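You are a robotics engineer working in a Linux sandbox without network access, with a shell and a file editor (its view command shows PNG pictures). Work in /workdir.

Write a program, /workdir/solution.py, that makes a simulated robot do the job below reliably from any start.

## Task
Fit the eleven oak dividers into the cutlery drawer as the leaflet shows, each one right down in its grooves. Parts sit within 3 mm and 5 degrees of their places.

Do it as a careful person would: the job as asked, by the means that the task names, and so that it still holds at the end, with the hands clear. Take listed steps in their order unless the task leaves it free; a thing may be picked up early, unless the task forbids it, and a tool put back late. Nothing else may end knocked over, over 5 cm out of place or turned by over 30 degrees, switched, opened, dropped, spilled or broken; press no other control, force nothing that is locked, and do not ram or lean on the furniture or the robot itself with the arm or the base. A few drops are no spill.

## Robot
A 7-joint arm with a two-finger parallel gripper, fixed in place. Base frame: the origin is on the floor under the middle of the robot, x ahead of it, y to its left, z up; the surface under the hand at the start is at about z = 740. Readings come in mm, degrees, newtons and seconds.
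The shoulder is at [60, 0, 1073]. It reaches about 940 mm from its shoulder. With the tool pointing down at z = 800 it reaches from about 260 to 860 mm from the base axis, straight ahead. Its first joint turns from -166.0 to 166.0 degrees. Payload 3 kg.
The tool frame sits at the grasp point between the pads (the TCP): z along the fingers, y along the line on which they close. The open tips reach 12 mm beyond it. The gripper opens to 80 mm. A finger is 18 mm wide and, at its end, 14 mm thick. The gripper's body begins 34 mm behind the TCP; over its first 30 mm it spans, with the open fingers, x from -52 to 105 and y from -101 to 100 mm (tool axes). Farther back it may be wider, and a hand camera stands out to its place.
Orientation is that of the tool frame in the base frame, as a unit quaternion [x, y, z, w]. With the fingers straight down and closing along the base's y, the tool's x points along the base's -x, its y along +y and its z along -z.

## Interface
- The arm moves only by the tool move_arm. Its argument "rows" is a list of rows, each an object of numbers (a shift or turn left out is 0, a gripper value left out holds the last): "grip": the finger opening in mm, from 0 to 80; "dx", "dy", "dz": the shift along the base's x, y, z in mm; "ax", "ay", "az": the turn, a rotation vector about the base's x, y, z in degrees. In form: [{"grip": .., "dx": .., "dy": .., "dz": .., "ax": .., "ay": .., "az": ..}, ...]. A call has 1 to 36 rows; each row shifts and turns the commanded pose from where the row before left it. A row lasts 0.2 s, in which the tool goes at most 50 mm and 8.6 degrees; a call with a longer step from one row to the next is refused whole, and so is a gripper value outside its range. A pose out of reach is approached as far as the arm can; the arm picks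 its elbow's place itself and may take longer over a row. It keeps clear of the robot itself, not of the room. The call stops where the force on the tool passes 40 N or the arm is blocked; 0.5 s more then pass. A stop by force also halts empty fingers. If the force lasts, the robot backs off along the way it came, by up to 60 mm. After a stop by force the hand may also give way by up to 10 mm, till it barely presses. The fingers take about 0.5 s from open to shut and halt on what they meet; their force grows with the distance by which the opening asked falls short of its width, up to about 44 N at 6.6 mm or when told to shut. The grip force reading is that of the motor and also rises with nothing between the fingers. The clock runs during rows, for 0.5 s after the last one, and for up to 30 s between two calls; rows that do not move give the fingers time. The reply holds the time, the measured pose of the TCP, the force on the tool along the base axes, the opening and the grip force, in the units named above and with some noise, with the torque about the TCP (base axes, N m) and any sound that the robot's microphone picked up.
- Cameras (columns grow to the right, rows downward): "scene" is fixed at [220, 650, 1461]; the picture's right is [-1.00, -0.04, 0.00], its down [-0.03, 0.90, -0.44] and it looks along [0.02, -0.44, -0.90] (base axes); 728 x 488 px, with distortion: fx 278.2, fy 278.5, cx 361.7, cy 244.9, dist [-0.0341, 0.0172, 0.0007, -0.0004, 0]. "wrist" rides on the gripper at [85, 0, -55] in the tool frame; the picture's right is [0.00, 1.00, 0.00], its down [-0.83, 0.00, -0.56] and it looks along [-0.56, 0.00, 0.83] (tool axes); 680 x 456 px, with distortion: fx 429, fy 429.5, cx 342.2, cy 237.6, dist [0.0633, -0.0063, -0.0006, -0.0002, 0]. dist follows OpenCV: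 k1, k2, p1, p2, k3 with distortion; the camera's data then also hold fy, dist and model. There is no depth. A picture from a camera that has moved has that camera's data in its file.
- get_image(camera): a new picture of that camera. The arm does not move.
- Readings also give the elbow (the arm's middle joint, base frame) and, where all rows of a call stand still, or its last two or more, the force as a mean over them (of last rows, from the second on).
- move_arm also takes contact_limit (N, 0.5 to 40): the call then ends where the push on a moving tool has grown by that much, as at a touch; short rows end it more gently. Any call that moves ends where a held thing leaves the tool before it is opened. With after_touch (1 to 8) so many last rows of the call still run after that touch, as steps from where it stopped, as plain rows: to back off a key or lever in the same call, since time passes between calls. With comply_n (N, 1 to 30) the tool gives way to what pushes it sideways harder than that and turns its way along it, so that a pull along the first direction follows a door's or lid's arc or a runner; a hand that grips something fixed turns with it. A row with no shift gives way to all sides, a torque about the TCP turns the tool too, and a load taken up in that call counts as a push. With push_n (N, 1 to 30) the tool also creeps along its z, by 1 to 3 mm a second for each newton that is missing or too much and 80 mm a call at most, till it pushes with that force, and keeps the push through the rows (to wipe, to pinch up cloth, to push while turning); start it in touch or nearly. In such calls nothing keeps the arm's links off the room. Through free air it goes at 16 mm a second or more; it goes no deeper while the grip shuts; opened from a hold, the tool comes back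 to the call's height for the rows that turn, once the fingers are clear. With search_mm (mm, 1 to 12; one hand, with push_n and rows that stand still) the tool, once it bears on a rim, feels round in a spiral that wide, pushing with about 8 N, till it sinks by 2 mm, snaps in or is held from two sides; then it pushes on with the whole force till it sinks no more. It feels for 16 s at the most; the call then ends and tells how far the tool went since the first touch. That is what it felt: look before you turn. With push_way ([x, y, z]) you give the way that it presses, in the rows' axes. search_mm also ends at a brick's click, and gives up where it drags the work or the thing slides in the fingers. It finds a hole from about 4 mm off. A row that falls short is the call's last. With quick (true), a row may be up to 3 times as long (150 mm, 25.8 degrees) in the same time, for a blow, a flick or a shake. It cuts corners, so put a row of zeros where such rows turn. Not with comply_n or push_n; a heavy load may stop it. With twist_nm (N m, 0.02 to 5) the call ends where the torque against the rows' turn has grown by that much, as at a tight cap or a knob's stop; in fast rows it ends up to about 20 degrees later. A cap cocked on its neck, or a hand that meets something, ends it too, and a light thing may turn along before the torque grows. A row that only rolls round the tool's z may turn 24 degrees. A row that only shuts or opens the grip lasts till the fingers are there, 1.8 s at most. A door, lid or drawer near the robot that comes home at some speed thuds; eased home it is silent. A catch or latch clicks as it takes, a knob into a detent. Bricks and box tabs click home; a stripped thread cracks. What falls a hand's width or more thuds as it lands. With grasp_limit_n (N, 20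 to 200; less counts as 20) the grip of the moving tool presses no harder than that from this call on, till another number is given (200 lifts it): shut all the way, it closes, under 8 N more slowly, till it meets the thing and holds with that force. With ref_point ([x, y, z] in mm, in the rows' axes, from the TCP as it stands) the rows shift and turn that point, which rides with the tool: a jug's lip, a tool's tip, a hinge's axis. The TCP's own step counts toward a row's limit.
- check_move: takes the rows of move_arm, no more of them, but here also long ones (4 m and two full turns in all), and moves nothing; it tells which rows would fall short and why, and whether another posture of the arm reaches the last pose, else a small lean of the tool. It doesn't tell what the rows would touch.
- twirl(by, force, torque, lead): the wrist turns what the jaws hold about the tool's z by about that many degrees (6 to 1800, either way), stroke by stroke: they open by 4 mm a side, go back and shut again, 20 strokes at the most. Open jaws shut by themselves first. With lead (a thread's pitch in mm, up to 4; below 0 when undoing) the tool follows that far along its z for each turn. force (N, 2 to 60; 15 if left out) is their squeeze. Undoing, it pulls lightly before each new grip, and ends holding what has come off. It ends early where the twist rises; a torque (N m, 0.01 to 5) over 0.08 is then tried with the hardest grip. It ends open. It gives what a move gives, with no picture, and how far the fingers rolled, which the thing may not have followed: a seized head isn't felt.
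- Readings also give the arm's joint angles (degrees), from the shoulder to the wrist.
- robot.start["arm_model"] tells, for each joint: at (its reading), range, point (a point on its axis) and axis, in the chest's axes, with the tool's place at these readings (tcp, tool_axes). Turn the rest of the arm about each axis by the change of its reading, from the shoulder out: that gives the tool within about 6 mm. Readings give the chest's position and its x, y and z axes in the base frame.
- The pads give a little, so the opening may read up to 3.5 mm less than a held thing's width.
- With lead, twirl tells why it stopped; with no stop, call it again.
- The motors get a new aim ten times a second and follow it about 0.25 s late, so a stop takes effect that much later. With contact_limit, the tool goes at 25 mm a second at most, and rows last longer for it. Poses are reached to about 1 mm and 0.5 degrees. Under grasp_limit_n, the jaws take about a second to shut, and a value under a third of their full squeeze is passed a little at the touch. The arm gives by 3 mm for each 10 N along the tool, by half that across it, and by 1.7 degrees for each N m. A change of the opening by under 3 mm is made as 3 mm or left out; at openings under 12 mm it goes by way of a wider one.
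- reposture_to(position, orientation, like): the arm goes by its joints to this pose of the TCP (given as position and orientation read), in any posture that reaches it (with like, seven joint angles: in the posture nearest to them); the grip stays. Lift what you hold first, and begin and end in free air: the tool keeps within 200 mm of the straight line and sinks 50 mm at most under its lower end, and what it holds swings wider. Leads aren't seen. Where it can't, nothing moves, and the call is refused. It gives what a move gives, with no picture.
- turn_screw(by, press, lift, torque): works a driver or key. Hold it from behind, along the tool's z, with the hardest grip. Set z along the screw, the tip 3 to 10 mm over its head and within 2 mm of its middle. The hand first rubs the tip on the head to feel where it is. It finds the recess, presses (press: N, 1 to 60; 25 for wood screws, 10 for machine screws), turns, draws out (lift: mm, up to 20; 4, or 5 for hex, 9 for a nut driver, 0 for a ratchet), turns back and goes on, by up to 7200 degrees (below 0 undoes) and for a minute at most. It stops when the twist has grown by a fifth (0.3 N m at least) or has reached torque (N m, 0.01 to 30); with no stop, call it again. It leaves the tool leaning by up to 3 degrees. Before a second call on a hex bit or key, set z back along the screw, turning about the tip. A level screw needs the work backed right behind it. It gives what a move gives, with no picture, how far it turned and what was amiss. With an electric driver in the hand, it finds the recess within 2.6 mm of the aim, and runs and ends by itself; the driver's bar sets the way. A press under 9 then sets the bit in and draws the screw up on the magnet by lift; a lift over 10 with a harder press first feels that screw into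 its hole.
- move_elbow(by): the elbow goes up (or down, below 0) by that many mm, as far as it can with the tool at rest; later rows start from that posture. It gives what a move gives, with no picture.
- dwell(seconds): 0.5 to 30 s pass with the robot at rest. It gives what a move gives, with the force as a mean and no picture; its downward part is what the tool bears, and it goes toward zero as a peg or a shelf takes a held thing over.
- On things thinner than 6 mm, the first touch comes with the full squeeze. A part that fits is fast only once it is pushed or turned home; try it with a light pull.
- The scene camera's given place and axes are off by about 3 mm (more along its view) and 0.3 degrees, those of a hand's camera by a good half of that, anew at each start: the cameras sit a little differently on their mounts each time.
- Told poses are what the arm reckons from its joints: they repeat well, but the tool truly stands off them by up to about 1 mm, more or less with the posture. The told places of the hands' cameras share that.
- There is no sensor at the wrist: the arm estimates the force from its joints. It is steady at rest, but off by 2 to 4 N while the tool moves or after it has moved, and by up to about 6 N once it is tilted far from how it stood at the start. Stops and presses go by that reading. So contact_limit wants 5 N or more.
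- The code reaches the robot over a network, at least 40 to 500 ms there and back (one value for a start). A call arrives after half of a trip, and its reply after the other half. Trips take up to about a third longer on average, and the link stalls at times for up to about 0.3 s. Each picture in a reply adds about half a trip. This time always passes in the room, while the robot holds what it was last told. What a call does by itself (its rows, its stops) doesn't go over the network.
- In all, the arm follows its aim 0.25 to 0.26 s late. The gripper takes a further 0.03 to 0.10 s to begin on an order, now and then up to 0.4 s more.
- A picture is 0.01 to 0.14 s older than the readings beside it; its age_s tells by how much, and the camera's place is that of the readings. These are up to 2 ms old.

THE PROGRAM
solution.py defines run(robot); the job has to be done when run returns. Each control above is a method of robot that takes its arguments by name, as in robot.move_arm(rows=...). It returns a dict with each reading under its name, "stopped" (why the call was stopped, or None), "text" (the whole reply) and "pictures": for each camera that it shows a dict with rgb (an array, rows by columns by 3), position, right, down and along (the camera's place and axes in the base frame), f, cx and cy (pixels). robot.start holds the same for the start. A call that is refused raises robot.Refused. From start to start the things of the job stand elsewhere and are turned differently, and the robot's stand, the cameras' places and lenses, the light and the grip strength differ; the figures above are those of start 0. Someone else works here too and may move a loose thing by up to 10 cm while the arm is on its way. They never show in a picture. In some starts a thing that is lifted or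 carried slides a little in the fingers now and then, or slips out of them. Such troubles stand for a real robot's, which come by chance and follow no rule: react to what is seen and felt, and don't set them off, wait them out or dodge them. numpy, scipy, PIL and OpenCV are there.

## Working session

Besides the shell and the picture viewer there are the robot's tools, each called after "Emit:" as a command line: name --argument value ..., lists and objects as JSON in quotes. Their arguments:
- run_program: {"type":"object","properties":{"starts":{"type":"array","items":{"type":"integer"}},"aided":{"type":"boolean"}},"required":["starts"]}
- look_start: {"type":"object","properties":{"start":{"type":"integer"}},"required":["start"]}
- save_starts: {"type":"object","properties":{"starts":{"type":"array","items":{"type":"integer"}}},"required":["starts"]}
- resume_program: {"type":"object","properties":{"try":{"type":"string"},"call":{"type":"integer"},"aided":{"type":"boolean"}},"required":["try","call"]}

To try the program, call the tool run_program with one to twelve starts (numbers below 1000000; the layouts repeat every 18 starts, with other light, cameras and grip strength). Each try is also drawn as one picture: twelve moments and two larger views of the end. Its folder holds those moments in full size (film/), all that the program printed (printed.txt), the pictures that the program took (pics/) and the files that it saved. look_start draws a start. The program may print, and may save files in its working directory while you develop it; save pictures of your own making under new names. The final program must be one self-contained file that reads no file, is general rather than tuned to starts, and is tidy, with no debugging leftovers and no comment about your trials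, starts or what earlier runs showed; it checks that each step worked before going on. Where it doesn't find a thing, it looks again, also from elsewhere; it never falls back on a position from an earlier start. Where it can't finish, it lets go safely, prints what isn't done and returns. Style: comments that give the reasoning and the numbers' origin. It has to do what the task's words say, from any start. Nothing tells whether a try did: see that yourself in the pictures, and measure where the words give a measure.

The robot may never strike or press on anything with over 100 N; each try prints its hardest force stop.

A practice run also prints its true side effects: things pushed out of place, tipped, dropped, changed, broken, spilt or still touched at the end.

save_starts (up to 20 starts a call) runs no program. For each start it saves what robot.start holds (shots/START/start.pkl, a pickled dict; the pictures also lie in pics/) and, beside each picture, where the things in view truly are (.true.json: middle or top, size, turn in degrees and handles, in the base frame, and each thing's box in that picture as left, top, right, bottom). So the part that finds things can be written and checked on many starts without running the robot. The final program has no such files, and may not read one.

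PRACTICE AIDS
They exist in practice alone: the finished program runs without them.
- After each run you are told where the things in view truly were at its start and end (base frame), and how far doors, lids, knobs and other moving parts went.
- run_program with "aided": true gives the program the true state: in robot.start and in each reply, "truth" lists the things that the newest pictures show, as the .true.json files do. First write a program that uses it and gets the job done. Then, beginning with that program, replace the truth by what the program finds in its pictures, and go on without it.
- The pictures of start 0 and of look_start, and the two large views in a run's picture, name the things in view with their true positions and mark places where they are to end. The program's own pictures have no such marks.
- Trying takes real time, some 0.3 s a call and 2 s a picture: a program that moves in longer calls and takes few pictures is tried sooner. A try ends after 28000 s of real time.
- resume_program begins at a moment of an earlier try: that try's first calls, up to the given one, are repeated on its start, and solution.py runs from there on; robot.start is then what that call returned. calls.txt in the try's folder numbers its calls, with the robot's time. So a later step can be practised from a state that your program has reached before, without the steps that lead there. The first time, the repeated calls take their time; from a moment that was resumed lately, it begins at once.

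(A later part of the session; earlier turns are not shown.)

View /workdir/v/p.jpg

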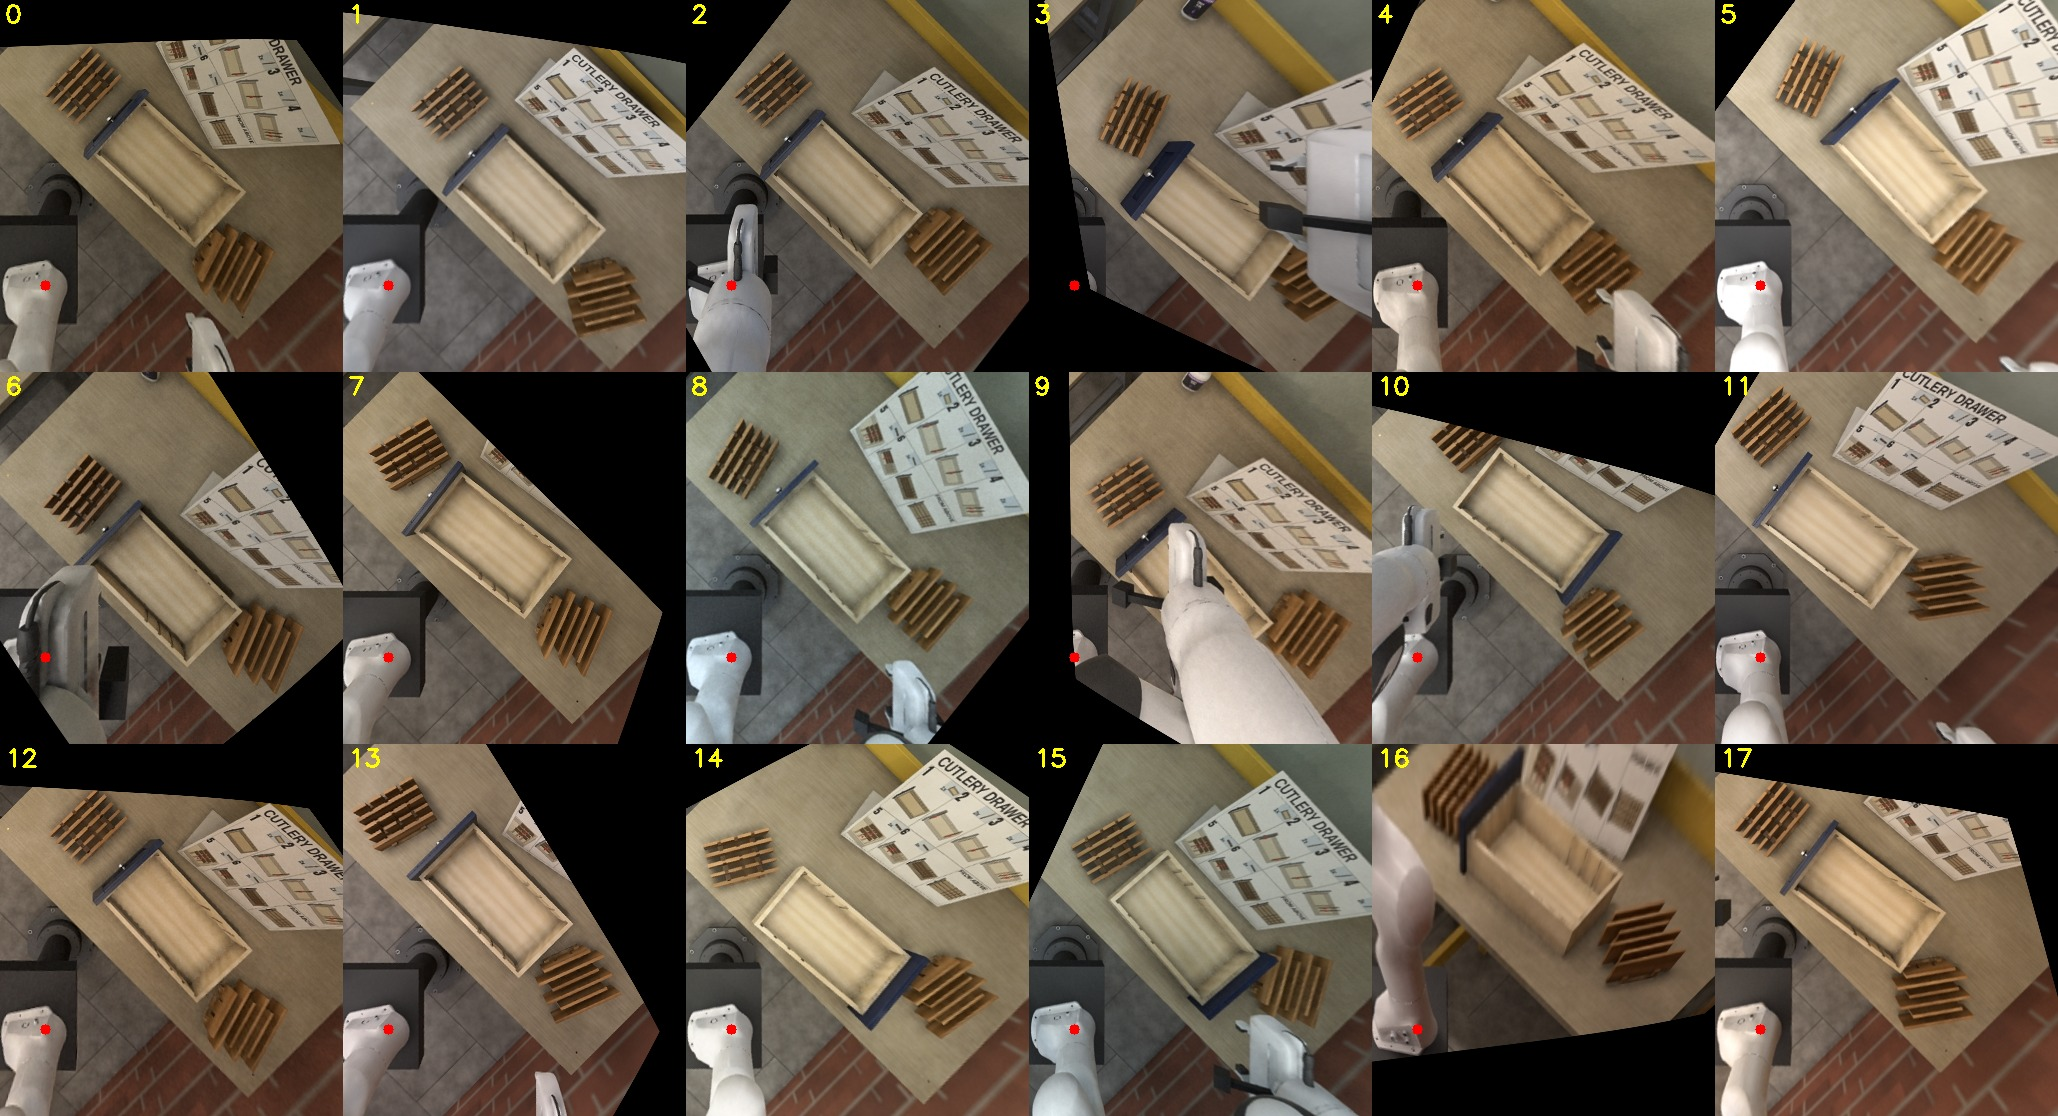

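```bash
cd /workdir && ls && wc -l src/*.py && cat src/a_vision.py
```

```text
ba.py
build.py
data
dv.py
explore_head.py
lay.py
lg.sh
pics
pics.py
rp.py
runs
sheet.py
shots
solution.py
src
start0
t2.py
t3.py
th.py
tv.py
v
  458 src/a_vision.py
  168 src/b_arm.py
  426 src/c_job.py
   24 src/z_dev.py
 1076 total
"""Fit the eleven oak dividers into the cutlery drawer, in the leaflet's order.

The drawer, the two stands and the board in the fingers are located by fitting their edges to
pictures of the wrist camera. The grooves leave 0.4 mm to each side and the arm only reaches its
aim to about 1 mm, so each board is leant, felt into its grooves and then stood up and lowered.

Units are mm, degrees and N. A pose is a 4 x 4 matrix.
"""
import collections
import copy
import itertools

import cv2
import numpy as np
from scipy import fft
from scipy.spatial.transform import Rotation

# ---------------------------------------------------------------- poses


def pose(x=0.0, y=0.0, z=0.0, roll=0.0, pitch=0.0, yaw=0.0):
    """A shift, and turns about x (roll), then y (pitch), then z (yaw)."""
    T = np.eye(4)
    T[:3, :3] = Rotation.from_euler('xyz', [roll, pitch, yaw], degrees=True).as_matrix()
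    T[:3, 3] = x, y, z
    return T


def parts_of(T):
    """The six arguments of pose() that give T."""
    return np.r_[T[:3, 3], Rotation.from_matrix(T[:3, :3]).as_euler('xyz', degrees=True)]


def inv(T):
    return np.linalg.inv(T)


def carry(T, points):
    return np.asarray(points, float) @ T[:3, :3].T + T[:3, 3]


def yaw_of(T):
    return np.degrees(np.arctan2(T[1, 0], T[0, 0]))


def wrap(angle):
    return (angle + 180) % 360 - 180


def corners(low, high):
    return np.array(list(itertools.product(*zip(low, high))), float)


# ---------------------------------------------------------------- the things
# All sizes were measured by fitting these models to close pictures from many sides.

TABLE_Z = 740.0
HEIGHT = 50.0            # of every board
PLAY = 0.4               # between a board and each side, or the bottom, of its groove
LANES = (-56.0, 0.0, 56.0)     # where the lengthwise boards cross the crosswise ones
NOTCH = 10.8             # width of the boards' own grooves and slots
NOTCH_DEPTH = 3.0
EASED = 1.1              # radius of the boards' edges
BEVEL = 0.15             # from further off, they make a top face look this much smaller all round

# The drawer's frame: origin in the middle of the box at the height of its rim, x toward its back.
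RIM = 68.0               # above the table
FLOOR = 12.0 - RIM
SEATED = FLOOR + HEIGHT  # top of a board that is right down
INNER_X, INNER_Y, WALL, GROOVE_DEPTH = 210.0, 107.0, 14.0, 4.0
FRONT = ((-242.0, -138.0, -RIM), (-224.0, 138.0, 105.0 - RIM))      # the tall front panel
LINER_X, GROOVED_X, SLOTTED_X = 203.6, 33.4, (90.4, 146.4)

# A stand's frame: origin in the middle of the boards' tops, x along the boards.
STAND_TOP = 56.0         # above the table
STAND_PITCH = 33.0

# Length and thickness. A board's frame: origin in the middle of its top, x along it. A liner has
# its grooves on its +y face, the grooved divider on both.
SIZES = {'end liner': (221.2, 12.0), 'grooved divider': (221.2, 12.0),
         'three-slot divider': (221.2, 10.0), 'two-slot divider': (163.2, 10.0),
         'plain divider': (230.0, 10.0)}
CROSSWISE = ('end liner', 'grooved divider', 'three-slot divider')
STANDS = {'stand of crosswise boards': ('end liner', 'three-slot divider', 'grooved divider',
                                        'end liner', 'three-slot divider'),
          'stand of lengthwise boards': ('plain divider', 'two-slot divider') * 3}


class Shape:
    """The edges by which a thing is found, as points with directions, and its solid boxes."""

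    def __init__(self, points, along, boxes):
        self.points, self.along, self.boxes = points, along, np.array(boxes, float)

    @classmethod
    def from_edges(cls, edges, boxes, spacing):
        points, along = [], []
        for a, b in np.array(edges, float):
            length = np.linalg.norm(b - a)
            # Corners are blurred, so the points keep a little way from them.
            count = int((length - 3) / spacing) + 1
            steps = np.linspace(1.5, length - 1.5, count) if count > 1 else [length / 2]
            points += [a + (b - a) * s / length for s in steps]
            along += [(b - a) / length] * len(steps)
        return cls(np.array(points), np.array(along), boxes)

    @classmethod
    def joined(cls, members):
        """One shape from (shape, pose) pairs whose poses turn by quarter turns at most."""
        boxes = np.concatenate([carry(T, s.boxes) for s, T in members])
        return cls(np.concatenate([carry(T, s.points) for s, T in members]),
                   np.concatenate([s.along @ T[:3, :3].T for s, T in members]), np.sort(boxes, 1))

    def only(self, keep):
        return Shape(self.points[keep], self.along[keep], self.boxes)


def outline(points, z=0.0):
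    return [((*a, z), (*b, z)) for a, b in zip(points, points[1:] + points[:1])]


def rectangle(x0, y0, x1, y1, z=0.0):
    return outline([(x0, y0), (x1, y0), (x1, y1), (x0, y1)], z)


def board_shape(kind):
    """The outline of a board's top, with its grooves or slots."""
    x, y = (size / 2 - BEVEL for size in SIZES[kind])
    notches = [(lane - NOTCH / 2 - BEVEL, lane + NOTCH / 2 + BEVEL) for lane in LANES]
    cuts = [-x, *itertools.chain(*notches), x]
    solid = list(zip(cuts[::2], cuts[1::2]))
    boxes = [((a, -y, -HEIGHT), (b, y, 0)) for a, b in solid]
    if kind == 'three-slot divider':
        edges = [edge for a, b in solid for edge in rectangle(a, -y, b, y)]
        return Shape.from_edges(edges, boxes + [((-x, -y, -HEIGHT), (x, y, -HEIGHT / 2))], 3.0)
    grooved = {'end liner': (1,), 'grooved divider': (1, -1)}.get(kind, ())
    core = {side: side * (y - NOTCH_DEPTH * (side in grooved)) for side in (1, -1)}
    points = []
    for side in (1, -1):
        face = [(-x, side * y)]
        for a, b in notches * (side in grooved):
            face += [(a, side * y), (a, core[side]), (b, core[side]), (b, side * y)]
        points += (face + [(x, side * y)])[::side]
    boxes.append(((-x, core[-1], -HEIGHT), (x, core[1], 0)))
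    return Shape.from_edges(outline(points), boxes, 3.0)


def drawer_shape():
    """The rim with its five pairs of grooves, and the top of the front panel."""
    grooves = [(x - t / 2 - PLAY, x + t / 2 + PLAY) for x, t in (
        (-LINER_X, 12), (GROOVED_X, 12), (SLOTTED_X[0], 10), (SLOTTED_X[1], 10), (LINER_X, 12))]
    x, y, deep = INNER_X + WALL, INNER_Y + WALL, INNER_Y + GROOVE_DEPTH
    side = [p for a, b in grooves for p in ((a, INNER_Y), (a, deep), (b, deep), (b, INNER_Y))][1:-1]
    edges = outline(side + [(a, -b) for a, b in side[::-1]]) + rectangle(-x, -y, x, y)
    edges += rectangle(*FRONT[0][:2], *FRONT[1][:2], FRONT[1][2])
    boxes = [FRONT, ((-x, -y, -RIM), (-INNER_X, y, 0)), ((INNER_X, -y, -RIM), (x, y, 0)),
             ((-x, deep, -RIM), (x, y, 0)), ((-x, -y, -RIM), (x, -deep, 0))]
    for (_, a), (b, _) in zip(grooves, grooves[1:]):
        boxes += [((a, INNER_Y, -RIM), (b, deep, 0)), ((a, -deep, -RIM), (b, -INNER_Y, 0))]
    return Shape.from_edges(edges, boxes, 3.0)


DRAWER = drawer_shape()
BOARDS = {kind: board_shape(kind) for kind in SIZES}

# ---------------------------------------------------------------- pictures


class Picture:
    """A picture with its camera; `blind` marks the pixels that the hand and its load cover."""

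    def __init__(self, data):
        self.data = data
        axes = np.array([data['right'], data['down'], data['along']], float).T
        self.told = np.eye(4)
        self.told[:3, :3] = Rotation.from_matrix(axes).as_matrix()
        self.told[:3, 3] = data['position']
        self.camera = self.told
        # Scaled to one brightness, so that the thresholds hold under any light.
        rgb = data['rgb'].astype(np.float32)
        self.rgb = cv2.GaussianBlur(rgb * np.float32(110 / max(rgb.mean(), 1)), (0, 0), 0.8)
        self.slopes = slopes_of(self.rgb)
        self.blind = np.ones(rgb.shape[:2], np.uint8)
        self.blind[6:-4, 4:-4] = 0

    def pixels(self, seen):
        """Where points given in the camera's frame appear; -1000 for those far out of view."""
        d = self.data
        k1, k2, p1, p2, k3 = d['dist']
        depth = np.maximum(seen[..., 2], 1.0)
        x, y = seen[..., 0] / depth, seen[..., 1] / depth
        r = x * x + y * y
        radial = 1 + r * (k1 + r * (k2 + r * k3))
        uv = np.stack([d['f'] * (x * radial + 2 * p1 * x * y + p2 * (r + 2 * x * x)) + d['cx'],
                       d['fy'] * (y * radial + p1 * (r + 2 * y * y) + 2 * p2 * x * y) + d['cy']], -1)
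        return np.where(((r < 4) & (seen[..., 2] > 1))[..., None], uv, -1000.0)

    def project(self, points):
        return self.pixels(carry(inv(self.camera), points))

    def cover(self, points, margin):
        """Marks the hull of these points (base frame) as blind, with a margin in pixels."""
        uv = self.project(points)
        uv = uv[uv[:, 0] > -1000]
        if len(uv) > 2:
            hull = cv2.convexHull(np.round(uv).astype(np.int32))
            cv2.fillConvexPoly(self.blind, hull, 1)
            cv2.polylines(self.blind, [hull], True, 1, 2 * margin)

    def sees(self, uv):
        return sample(self.blind, uv, cv2.INTER_NEAREST, 1) == 0

    def by_hue(self, blur):
        """The same picture with its edges taken mostly from hue, which shading does not change."""
        other = copy.copy(self)
        channels = np.stack([HUEGAIN * oakness(self.rgb), LUMGAIN * self.rgb.mean(2)], -1)
        other.slopes = slopes_of(cv2.GaussianBlur(channels, (0, 0), blur))
        return other

    def strength(self, uv, normals):
        """How fast the colour changes along the normals, in grey levels a pixel."""
        slope = sum(sample(s, uv) * normals[..., i, None] for i, s in enumerate(self.slopes))
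        return np.linalg.norm(slope, axis=-1)


HUEGAIN, LUMGAIN = 100, 0.3
def slopes_of(image):
    return [cv2.Sobel(image, cv2.CV_32F, *way) / 8 for way in ((1, 0), (0, 1))]


def sample(image, uv, how=cv2.INTER_LINEAR, outside=0):
    flat = uv.reshape(-1, 2).astype(np.float32)
    # OpenCV's maps may not be longer than 32767 either way, so the list is folded into rows.
    grid = np.pad(flat, ((0, 1024 - len(flat) % 1024), (0, 0))).reshape(-1, 1024, 2)
    values = cv2.remap(image, grid, None, how, borderValue=outside)
    return values.reshape(-1, *image.shape[2:])[:len(flat)].reshape(uv.shape[:-1] + image.shape[2:])


def hidden(eye, points, boxes):
    """Which points have one of the boxes between them and the eye."""
    rays = (eye - points + 1e-9)[:, None]
    near, far = ((boxes[:, i] + inset - points[:, None]) / rays for i, inset in ((0, .3), (1, -.3)))
    enter, leave = np.minimum(near, far).max(2), np.maximum(near, far).min(2)
    return ((enter < leave) & (leave > 0) & (enter < 1)).any(1)


def edge_pixels(picture, seen, along):
    """Pixels and unit normals of edge points given in the camera's frame."""
    uv = picture.pixels(seen)
    tangent = picture.pixels(seen + 0.1 * along) - uv + 1e-9
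    return uv, tangent[..., ::-1] * [1, -1] / np.linalg.norm(tangent, axis=-1, keepdims=True)


# A real edge changes by 3 grey levels a pixel or more; grain and wood figure stay under that.
FAINTEST = 3.0


class Match:
    """For each visible edge point of a shape, the picture's best edge within `reach` pixels."""

    def __init__(self, picture, shape, in_camera, reach):
        uv, normals = edge_pixels(picture, carry(in_camera, shape.points),
                                  shape.along @ in_camera[:3, :3].T)
        keep = picture.sees(uv)
        keep[keep] = ~hidden(inv(in_camera)[:3, 3], shape.points[keep], shape.boxes)
        self.picture, self.points, self.along = picture, shape.points[keep], shape.along[keep]
        uv, self.normals = uv[keep], normals[keep]
        steps = np.arange(-reach - 0.5, reach + 0.6, 0.5)
        across = self.normals[:, None]
        profile = picture.strength(uv[:, None] + across * steps[:, None], across)
        before, middle, after = profile[:, :-2], profile[:, 1:-1], profile[:, 2:]
        peaks = middle * ((middle >= before) & (middle > after))
        best = (peaks * np.exp(-0.5 * (steps[1:-1] / reach) ** 2)).argmax(1)
        rows = np.arange(len(uv))
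        self.strength = peaks[rows, best]
        # A parabola through the samples one pixel to each side gives the fraction of a pixel.
        centre = uv + self.normals * steps[1:-1][best][:, None]
        a, c = (picture.strength(centre + s * self.normals, self.normals) for s in (-1, 1))
        shift = np.clip(0.5 * (a - c) / np.minimum(a + c - 2 * self.strength, -1e-6), -0.5, 0.5)
        self.found = centre + self.normals * shift[:, None]
        self.weights = np.clip((self.strength - FAINTEST / 2) / (2 * FAINTEST), 0, 1)

    def misses(self, in_camera):
        uv = self.picture.pixels(carry(in_camera, self.points))
        return ((uv - self.found) * self.normals).sum(1)


class Fit:
    """Fits shapes to pictures by robust least squares over a list of numbers x.

    `views` lists (picture, shape); `poses(x)` gives each shape's pose in its camera's frame.
    x starts at 0 and is drawn back toward it by `spread`, its expected size. The edges are
    matched anew for each of the `reaches`. `support` is the share of the visible edge points that
    lie on an edge of the picture, `error` the standard deviation that is left in x.
    """

    def __init__(self, views, poses, spread, reaches=(4, 3, 2, 2)):
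        x, prior = np.zeros(len(spread)), 1 / np.square(spread, dtype=float)
        for reach in reaches:
            matches = [Match(*view, T, reach) for view, T in zip(views, poses(x))]

            def misses(x):
                return np.concatenate([m.misses(T) for m, T in zip(matches, poses(x))])

            start = left = misses(x)
            J = np.array([(misses(x + 0.01 * e) - start) / 0.01 for e in np.eye(len(x))]).T
            trust = np.concatenate([m.weights for m in matches])
            for scale in np.linspace(reach / 2, reach / 5, 5):
                weighted = J.T * (trust / (1 + (left / scale) ** 2))
                normal = weighted @ J + np.diag(prior)
                step = -np.linalg.solve(normal, weighted @ start + prior * x)
                left = start + J @ step
            x = x + step
        self.x, self.error = x, np.sqrt(np.diag(np.linalg.inv(normal)))
        self.points = np.concatenate([m.points for m in matches])
        self.along = np.concatenate([m.along for m in matches])
        self.hits = (np.abs(left) < 1) & (np.concatenate([m.strength for m in matches]) > FAINTEST)
        self.count = len(left)
        self.support = self.hits.sum() / max(self.count, 1)

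    def support_along(self, axis):
        """Support and number of the edge points that run along one axis of the shape."""
        hits = self.hits[np.abs(self.along[:, axis]) > 0.9]
        return hits.sum() / max(len(hits), 1), len(hits)


def fit_flat(picture, shape, guess, reaches=(6, 4, 3, 2, 2)):
    """Refines the pose of a thing that stands level, as `pose`.

    Its height is left a millimetre free: by that much the arm's own reckoning varies with posture.
    """
    def place(x):
        return guess @ pose(*x[:3], yaw=x[3])

    fit = Fit([(picture, shape)], lambda x: [inv(picture.camera) @ place(x)], (10, 10, 1, 5), reaches)
    fit.pose = place(fit.x)
    return fit


def oakness(rgb):
    """Red over blue, as a logarithm: 0.4 more for the oak than for the drawer or the table."""
    return np.log((rgb[..., 0] + 4) / (rgb[..., 2] + 4))


def scan(picture, shape, centre, half, yaws, oak=None, count=3):
    """The likeliest level poses of a shape within `half` of a centre, at the centre's height.

    The picture is redrawn from above in that plane, where the shape's top has its true size and
    can be matched by correlation. Edge directions are compared as doubled angles, so that it does
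    not matter which side is the brighter, and clutter of all directions cancels out. With `oak`,
    only edges of things redder than that count. Gives (score, pose) pairs, the best first.
    """
    top = shape.only(np.abs(shape.points[:, 2]) < 0.1)
    radius = half + np.linalg.norm(top.points, axis=1).max()
    size = fft.next_fast_len(int(min(2 * radius, 480)))
    step = 2 * radius / size
    axis = (np.arange(size) - size // 2) * step
    grid = np.stack([*np.meshgrid(axis, axis), np.zeros((size, size))], -1) + centre
    uv = picture.project(grid)
    plan = cv2.GaussianBlur(sample(picture.rgb, uv), (0, 0), 0.8)
    slope = cv2.Sobel(plan, cv2.CV_32F, 1, 0) + 1j * cv2.Sobel(plan, cv2.CV_32F, 0, 1)
    doubled = (slope ** 2).sum(2) / 64
    field = doubled / (np.abs(doubled) + 16)
    usable = cv2.erode(picture.sees(uv).astype(np.uint8), np.ones((5, 5)))
    if oak is not None:
        usable &= cv2.dilate((oakness(plan) > oak).astype(np.uint8), np.ones((3, 3)))
    spectrum = fft.fft2((field * usable).astype(np.complex64))
    inside = np.abs(axis) <= half
    found = []
    for yaw in yaws:
        turn = pose(yaw=yaw)
        cells = np.round(carry(turn, top.points)[:, :2] / step).astype(int) % size
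        along = carry(turn, top.along)
        template = np.zeros((size, size), np.complex64)
        np.add.at(template, (cells[:, 1], cells[:, 0]), -(along[:, 0] + 1j * along[:, 1]) ** 2)
        score = fft.ifft2(spectrum * fft.fft2(template).conj()).real * inside * inside[:, None]
        for _ in range(count):
            row, column = np.unravel_index(score.argmax(), score.shape)
            found.append((score[row, column] / len(cells), pose(*grid[row, column], yaw=yaw)))
            score[np.ix_(np.abs(axis - axis[row]) < 20, np.abs(axis - axis[column]) < 20)] = 0
    best = []
    for score, T in sorted(found, key=lambda item: -item[0]):
        if all(np.linalg.norm(T[:3, 3] - other[:3, 3]) > 20 for _, other in best):
            best.append((score, T))
            if len(best) == count:
                break
    return best


def silhouette(kind, eye, sunk):
    """The outline of a held board's near end as seen from `eye`, less its lowest `sunk` mm.

    The points lie where the lines of sight graze the eased edges. The first and the last edge
    are the long ones of the top.
    """
    x, y = np.array(SIZES[kind]) / 2 - EASED
    end = np.sign(eye[0])
    path = [(end * (x - 75), y, -EASED), (end * x, y, -EASED)]
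    path += [(end * x, y, EASED - HEIGHT)] * int(abs(eye[0]) > x + EASED)
    path += [(a, -b, c) for a, b, c in path[::-1]]
    shape = Shape.from_edges(list(zip(path, path[1:])), np.zeros((0, 2, 3)), 1.0)
    outward = np.cross(eye - shape.points, shape.along) * end
    shape.points += EASED * outward / np.linalg.norm(outward, axis=1, keepdims=True)
    notched = (np.abs(shape.points[:, :1] - LANES).min(1) < NOTCH / 2 + 1.5) & (kind in CROSSWISE)
    return shape.only(~notched & (shape.points[:, 2] > sunk - HEIGHT))


def fit_held(picture, kind, guess, sunk=0.0):
    """The pose of the held board in the tool's frame, as `pose`; `guess` is where it last was.

    The flat of the pads fixes the board sideways, but it can slide and pivot between them. The
    camera looks along its top from 5 cm: the top's width and taper give height and pitch, and
    the end face gives the place along the board.
    """
    to_camera = inv(picture.camera) @ picture.tool
    grip = pose(*inv(guess)[:3, 3] * [1, 0, 1] - [0, 0, 5])      # the middle of the pads' hold
    blurred = picture.by_hue(1.5)

    def outline_at(T):
        return silhouette(kind, inv(to_camera @ T)[:3, 3], sunk)

    def best(T, shape, *ranges):
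        """Of T shifted in x, y, z and pitched about the grip, the pose on the strongest edges."""
        tries = np.array(list(itertools.product(*ranges)), float)
        moves = np.tile(np.eye(4), (len(tries), 1, 1))
        moves[:, :3, 3] = tries[:, :3]
        moves[:, :3, :3] = Rotation.from_rotvec(tries[:, 3:] * [0, 1, 0], degrees=True).as_matrix()
        poses = T @ grip @ moves @ inv(grip)
        seen = to_camera @ poses
        turn = seen[:, :3, :3].transpose(0, 2, 1)
        uv, normals = edge_pixels(picture, shape.points @ turn + seen[:, None, :3, 3], shape.along @ turn)
        # Capped, so that one glaring edge cannot outweigh the rest; nearer poses win a tie.
        strength = np.minimum(blurred.strength(uv, normals), 10) * picture.sees(uv)
        return poses[(strength.mean(1) - 0.02 * np.linalg.norm(tries, axis=1)).argmax()]

    def near(reach, step):
        return np.arange(-reach, reach + 0.01, step)

    def thinned(shape):
        return shape.only((np.arange(len(shape.points)) % 3 == 0) | (np.abs(shape.along[:, 1]) > 0.9))

    shape = outline_at(guess)
    if sunk:
        # With the end's lower edge hidden only the pivoting is told, which is how a caught board yields.
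        T, loose = best(guess, thinned(shape), [0], near(1, 0.2), [0], near(12, 0.5)), 0.2
    else:
        rails = (np.abs(shape.along[:, 0]) > 0.9) & (np.abs(shape.points[:, 0] - grip[0, 3]) < 56)
        T, loose = best(guess, thinned(shape.only(rails)), [0], near(0.8, 0.2), near(12, 1), near(21, 1.5)), 3
        T = best(T, thinned(outline_at(T)), near(15, 0.75), [0], near(2, 1), near(4, 1))
        T = best(T, thinned(outline_at(T)), near(1.5, 0.3), [0], near(1, 0.5), near(1, 0.5))

    def place(x):
        return T @ grip @ pose(*x) @ inv(grip)

    fit = Fit([(picture, outline_at(T))], lambda x: [to_camera @ place(x)],
              (loose, 1, loose, 1, 3, 0.5), (3, 3, 2, 2, 2))
    fit.pose = place(fit.x)
    return fit
```

```bash
cd /workdir && cat src/b_arm.py && cat src/z_dev.py && cat build.py
```

```text
# ---------------------------------------------------------------- the arm

DOWN = pose(pitch=180)   # fingers down; the camera is behind them and looks along +x
MOUNT = pose(85, 0, -55, roll=-34.2, yaw=90)     # the wrist camera in the tool's frame, as told
TIP = 12.0               # the fingers reach this far beyond the TCP
CRUISE = TABLE_Z + 190   # height of the TCP at which a held board passes 3 cm over the front panel


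def hand_points():
    """The underside of the hand and of its camera, and the fingers' backs (tool frame)."""
    body = [(x, y, -np.interp(abs(y), (88, 98, 102), (34, 41, 50)))
            for x in range(-32, 33, 8) for y in range(-102, 103, 6)]
    camera = [(x, y, -49) for x in range(38, 103, 8) for y in range(-24, 25, 8)]
    fingers = [(x, side * (24 + max(0, -4 - z) * 0.56), z)
               for x in (-10, 10) for side in (1, -1) for z in range(-34, 13, 5)]
    return np.array(body + camera + fingers, float)


HAND = hand_points()


class Trouble(Exception):
    """A step did not work, and trying it again has not helped."""


def heading_of(tool):
    return yaw_of(tool @ DOWN)


def raised(T, z):
    """The same pose at another height."""
    return pose(z=z - T[2, 3]) @ T


def between(a, b, share):
    turn = Rotation.from_matrix(b[:3, :3] @ a[:3, :3].T).as_rotvec()
    T = np.eye(4)
    T[:3, :3] = Rotation.from_rotvec(share * turn).as_matrix() @ a[:3, :3]
    T[:3, 3] = a[:3, 3] + share * (b[:3, 3] - a[:3, 3])
    return T


def difference(a, b):
    """Shift and rotation vector that lead from pose a to pose b, in the base's axes."""
    turn = Rotation.from_matrix(b[:3, :3] @ a[:3, :3].T).as_rotvec(degrees=True)
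    return np.r_[b[:3, 3] - a[:3, 3], turn]


def gap(a, b):
    """How far two poses are apart, in mm and in degrees."""
    return np.linalg.norm(difference(a, b).reshape(2, 3), axis=1)


class Arm:
    """The robot, moved by poses. `aim` is the commanded pose, `tool` the measured one."""

    def __init__(self, robot):
        self.robot = robot
        # The readings lie a constant millimetre or so off the poses told with the pictures.
        # All poses here are reckoned as the pictures have them.
        self.offset = np.zeros(3)
        self.read(robot.start)
        self.aim = Picture(robot.start['pictures']['wrist']).told @ inv(MOUNT)
        self.offset, self.tool = (self.aim - self.tool)[:3, 3], self.aim
        self.shoulder = np.add(robot.start['chest position'], robot.start['arm_model']['point'][0])
        self.correction = np.eye(4)      # from the camera's told pose to its true one

    def read(self, reply):
        self.tool = pose(*self.offset + reply['position'])
        self.tool[:3, :3] = Rotation.from_quat(reply['orientation']).as_matrix()
        self.width, self.wrist = reply['width'], reply['joint angles'][6]
        self.force = np.array(reply['wrist_force'], float)
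        self.reply = reply  # DBG

    def move(self, *targets, step=40.0, turn=8.0, **options):
        """Goes straight through the targets, `step` mm a row at most. True if it got there."""
        path = [self.aim]
        for target in targets:
            count = int(np.ceil(max(*gap(path[-1], target) / (step, turn), 1)))
            path += [between(path[-1], target, (i + 1) / count) for i in range(count)]
        for first in range(0, len(path) - 1, 35):
            part = path[first:first + 36]
            rows = [dict(zip(('dx', 'dy', 'dz', 'ax', 'ay', 'az'), difference(a, b).tolist()))
                    for a, b in zip(part, part[1:])]
            reply = self.robot.move_arm(rows=rows + [{'dz': 0.0}], **options)
            self.read(reply)
            LOG('  mv', len(rows), 'e', difference(part[-1], self.tool), 'F', self.force, 'M', reply['moment'], 'w', self.width, 'j7', self.wrist, 't', reply['time_s'], reply['stopped'] or '')  # DBG
            if reply['stopped'] or gap(part[-1], self.tool)[0] > 8:
                # The robot takes its aim back along the path to where the tool has got.
                fine = [between(a, b, s) for a, b in zip(part, part[1:]) for s in np.arange(0, 1.01, 0.1)]
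                self.aim = min(fine, key=lambda T: gap(T, self.tool).sum())
                if gap(self.aim, self.tool)[0] > 2:
                    self.aim = self.tool
                return False
            self.aim = part[-1]
        if 'contact_limit' not in options:
            # The tool goes in steps of 1 mm and 0.5 degrees, so one reading in free air tells
            # little; an error that lasts is taken in over several.
            self.aim = between(self.aim, self.tool, 0.3)
        return True

    def grip(self, width):
        self.read(self.robot.move_arm(rows=[{'grip': float(width)}, {'dz': 0.0}]))
        LOG('  grip', width, self.width, self.reply['grasp_force'], 'F', self.force)  # DBG

    def azimuth(self, tool):
        x, y, _ = tool[:3, 3] - self.shoulder
        return np.degrees(np.arctan2(y, x))

    def wrist_for(self, tool):
        """The last joint's angle at a pose, taken in the middle 360 degrees of its range.

        Its range is -209 to 119; with the tool down it is the arm's azimuth less the heading.
        """
        return wrap(self.azimuth(tool) - heading_of(tool) + 45) - 45

    def reaches(self, tool):
        """Whether a pose keeps 14 mm short of the stretched arm and 14 degrees off the wrist's stops.

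        From the arm's model: the wrist is 207 mm behind the TCP and 88 mm nearer to the shoulder,
        and gets 719 mm from the shoulder at most.
        """
        wrist = carry(tool, (0, 0, -207)) - self.shoulder
        along = wrist @ tool[:3, 2]
        across = np.linalg.norm(wrist - along * tool[:3, 2]) - 88
        return np.hypot(along, across) < 705 and abs(self.wrist_for(tool) + 45) < 150

    def travel(self, target):
        """Rises to cruising height, swings over to the target and comes down on it."""
        start, end = (raised(T, max(T[2, 3], CRUISE)) for T in (self.aim, target))
        swing = self.azimuth(end) - self.azimuth(start)
        # Of the two ways round, the one that keeps the last joint within its range.
        turn = wrap(heading_of(end) - heading_of(start))
        turn += 360 * round((swing - (self.wrist_for(end) - self.wrist) - turn) / 360)
        unturned = pose(*end[:3, 3], yaw=-turn) @ pose(*-end[:3, 3]) @ end
        count = int(max(gap(start, end)[0] / 28, (abs(turn) + gap(start, unturned)[1]) / 5)) + 1
        path = [start] * int(start[2, 3] > self.aim[2, 3] + 0.01)
        for i in range(1, count + 1):
            share = (1 - np.cos(np.pi * i / count)) / 2      # eases in and out
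            T = between(start, unturned, share)
            path.append(pose(*T[:3, 3], yaw=share * turn) @ pose(*-T[:3, 3]) @ T)
        if not self.move(*path, target, step=45, turn=8.3):
            raise Trouble('the arm was stopped on its way')

    def aimed(self, tool, point):
        """The pose shifted level so that the camera looks straight at a point."""
        camera = tool @ MOUNT
        seen = camera[:3, 3] + camera[:3, 2] * (point[2] - camera[2, 3]) / camera[2, 2]
        return pose(*(point - seen)) @ tool

    def viewpoint(self, point, heading, distance, pitch=0.0):
        """The pose from which the camera sees a point from that distance."""
        tool = pose(yaw=heading) @ pose(pitch=-pitch) @ DOWN
        return pose(*(point - carry(tool @ MOUNT, (0, 0, distance)))) @ tool

    def look(self):
        picture = Picture(self.robot.get_image(camera='wrist')['pictures']['wrist'])
        picture.tool = picture.told @ inv(MOUNT)
        picture.camera = picture.told @ self.correction
        for side in (1, -1):
            for thick, low, high in ((15, -8, TIP), (28, -34, -3)):
                finger = corners((-10, side * self.width / 2, low), (10, side * (self.width / 2 + thick), high))
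                picture.cover(carry(picture.tool, finger), 10)
        KEEP(picture, self)  # DBG
        self.offset += 0.2 * (picture.tool - self.tool)[:3, 3]
        self.tool = picture.tool
        return picture


import pickle as _pk
np.set_printoptions(precision=2, suppress=True, linewidth=250)
_N = [0]
def _f(a):
    if isinstance(a, (float, np.floating)): return f'{a:.2f}'
    if isinstance(a, (tuple, list)): return '(' + ' '.join(_f(b) for b in a) + ')'
    if isinstance(a, np.ndarray): return '[' + ' '.join(f'{b:.2f}' for b in a.ravel()) + ']'
    return str(a)
def LOG(*a):
    with open('log.txt', 'a') as f: f.write(' '.join(_f(b) for b in a) + '\n')
def KEEP(picture, arm):
    _N[0] += 1
    job = _JOB[0]
    LOG('  PIC', _N[0], 'dtool', difference(arm.tool, picture.tool))
    state = dict(data={k: v for k, v in picture.data.items() if k != 'rgb'}, tool=picture.tool, camera=picture.camera, width=arm.width, kind=job.kind, held=job.held,
                 things=[(t.pose, [(b.kind, b.pose) for b in t.boards]) for t in [job.drawer] + job.stands], correction=arm.correction, oak=job.oak, table=job.table, aim=arm.aim)
    _pk.dump(state, open(f'p{_N[0]:03d}.pkl', 'wb'))
_JOB = [None]
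_init = Job.__init__
def _new(self, robot):
    _JOB[0] = self; _init(self, robot)
Job.__init__ = _new
import sys,glob
final='final' in sys.argv
out=''
for f in sorted(glob.glob('/workdir/src/[a-y]_*.py')): out+=open(f).read()
if final: out=''.join(l for l in out.splitlines(True) if not l.rstrip().endswith('# DBG'))
else:
    out+=open('/workdir/src/z_dev.py').read()
    for a in sys.argv[1:]: out+=open(a).read()
open('/workdir/solution.py','w').write(out); compile(out,'s','exec')
```

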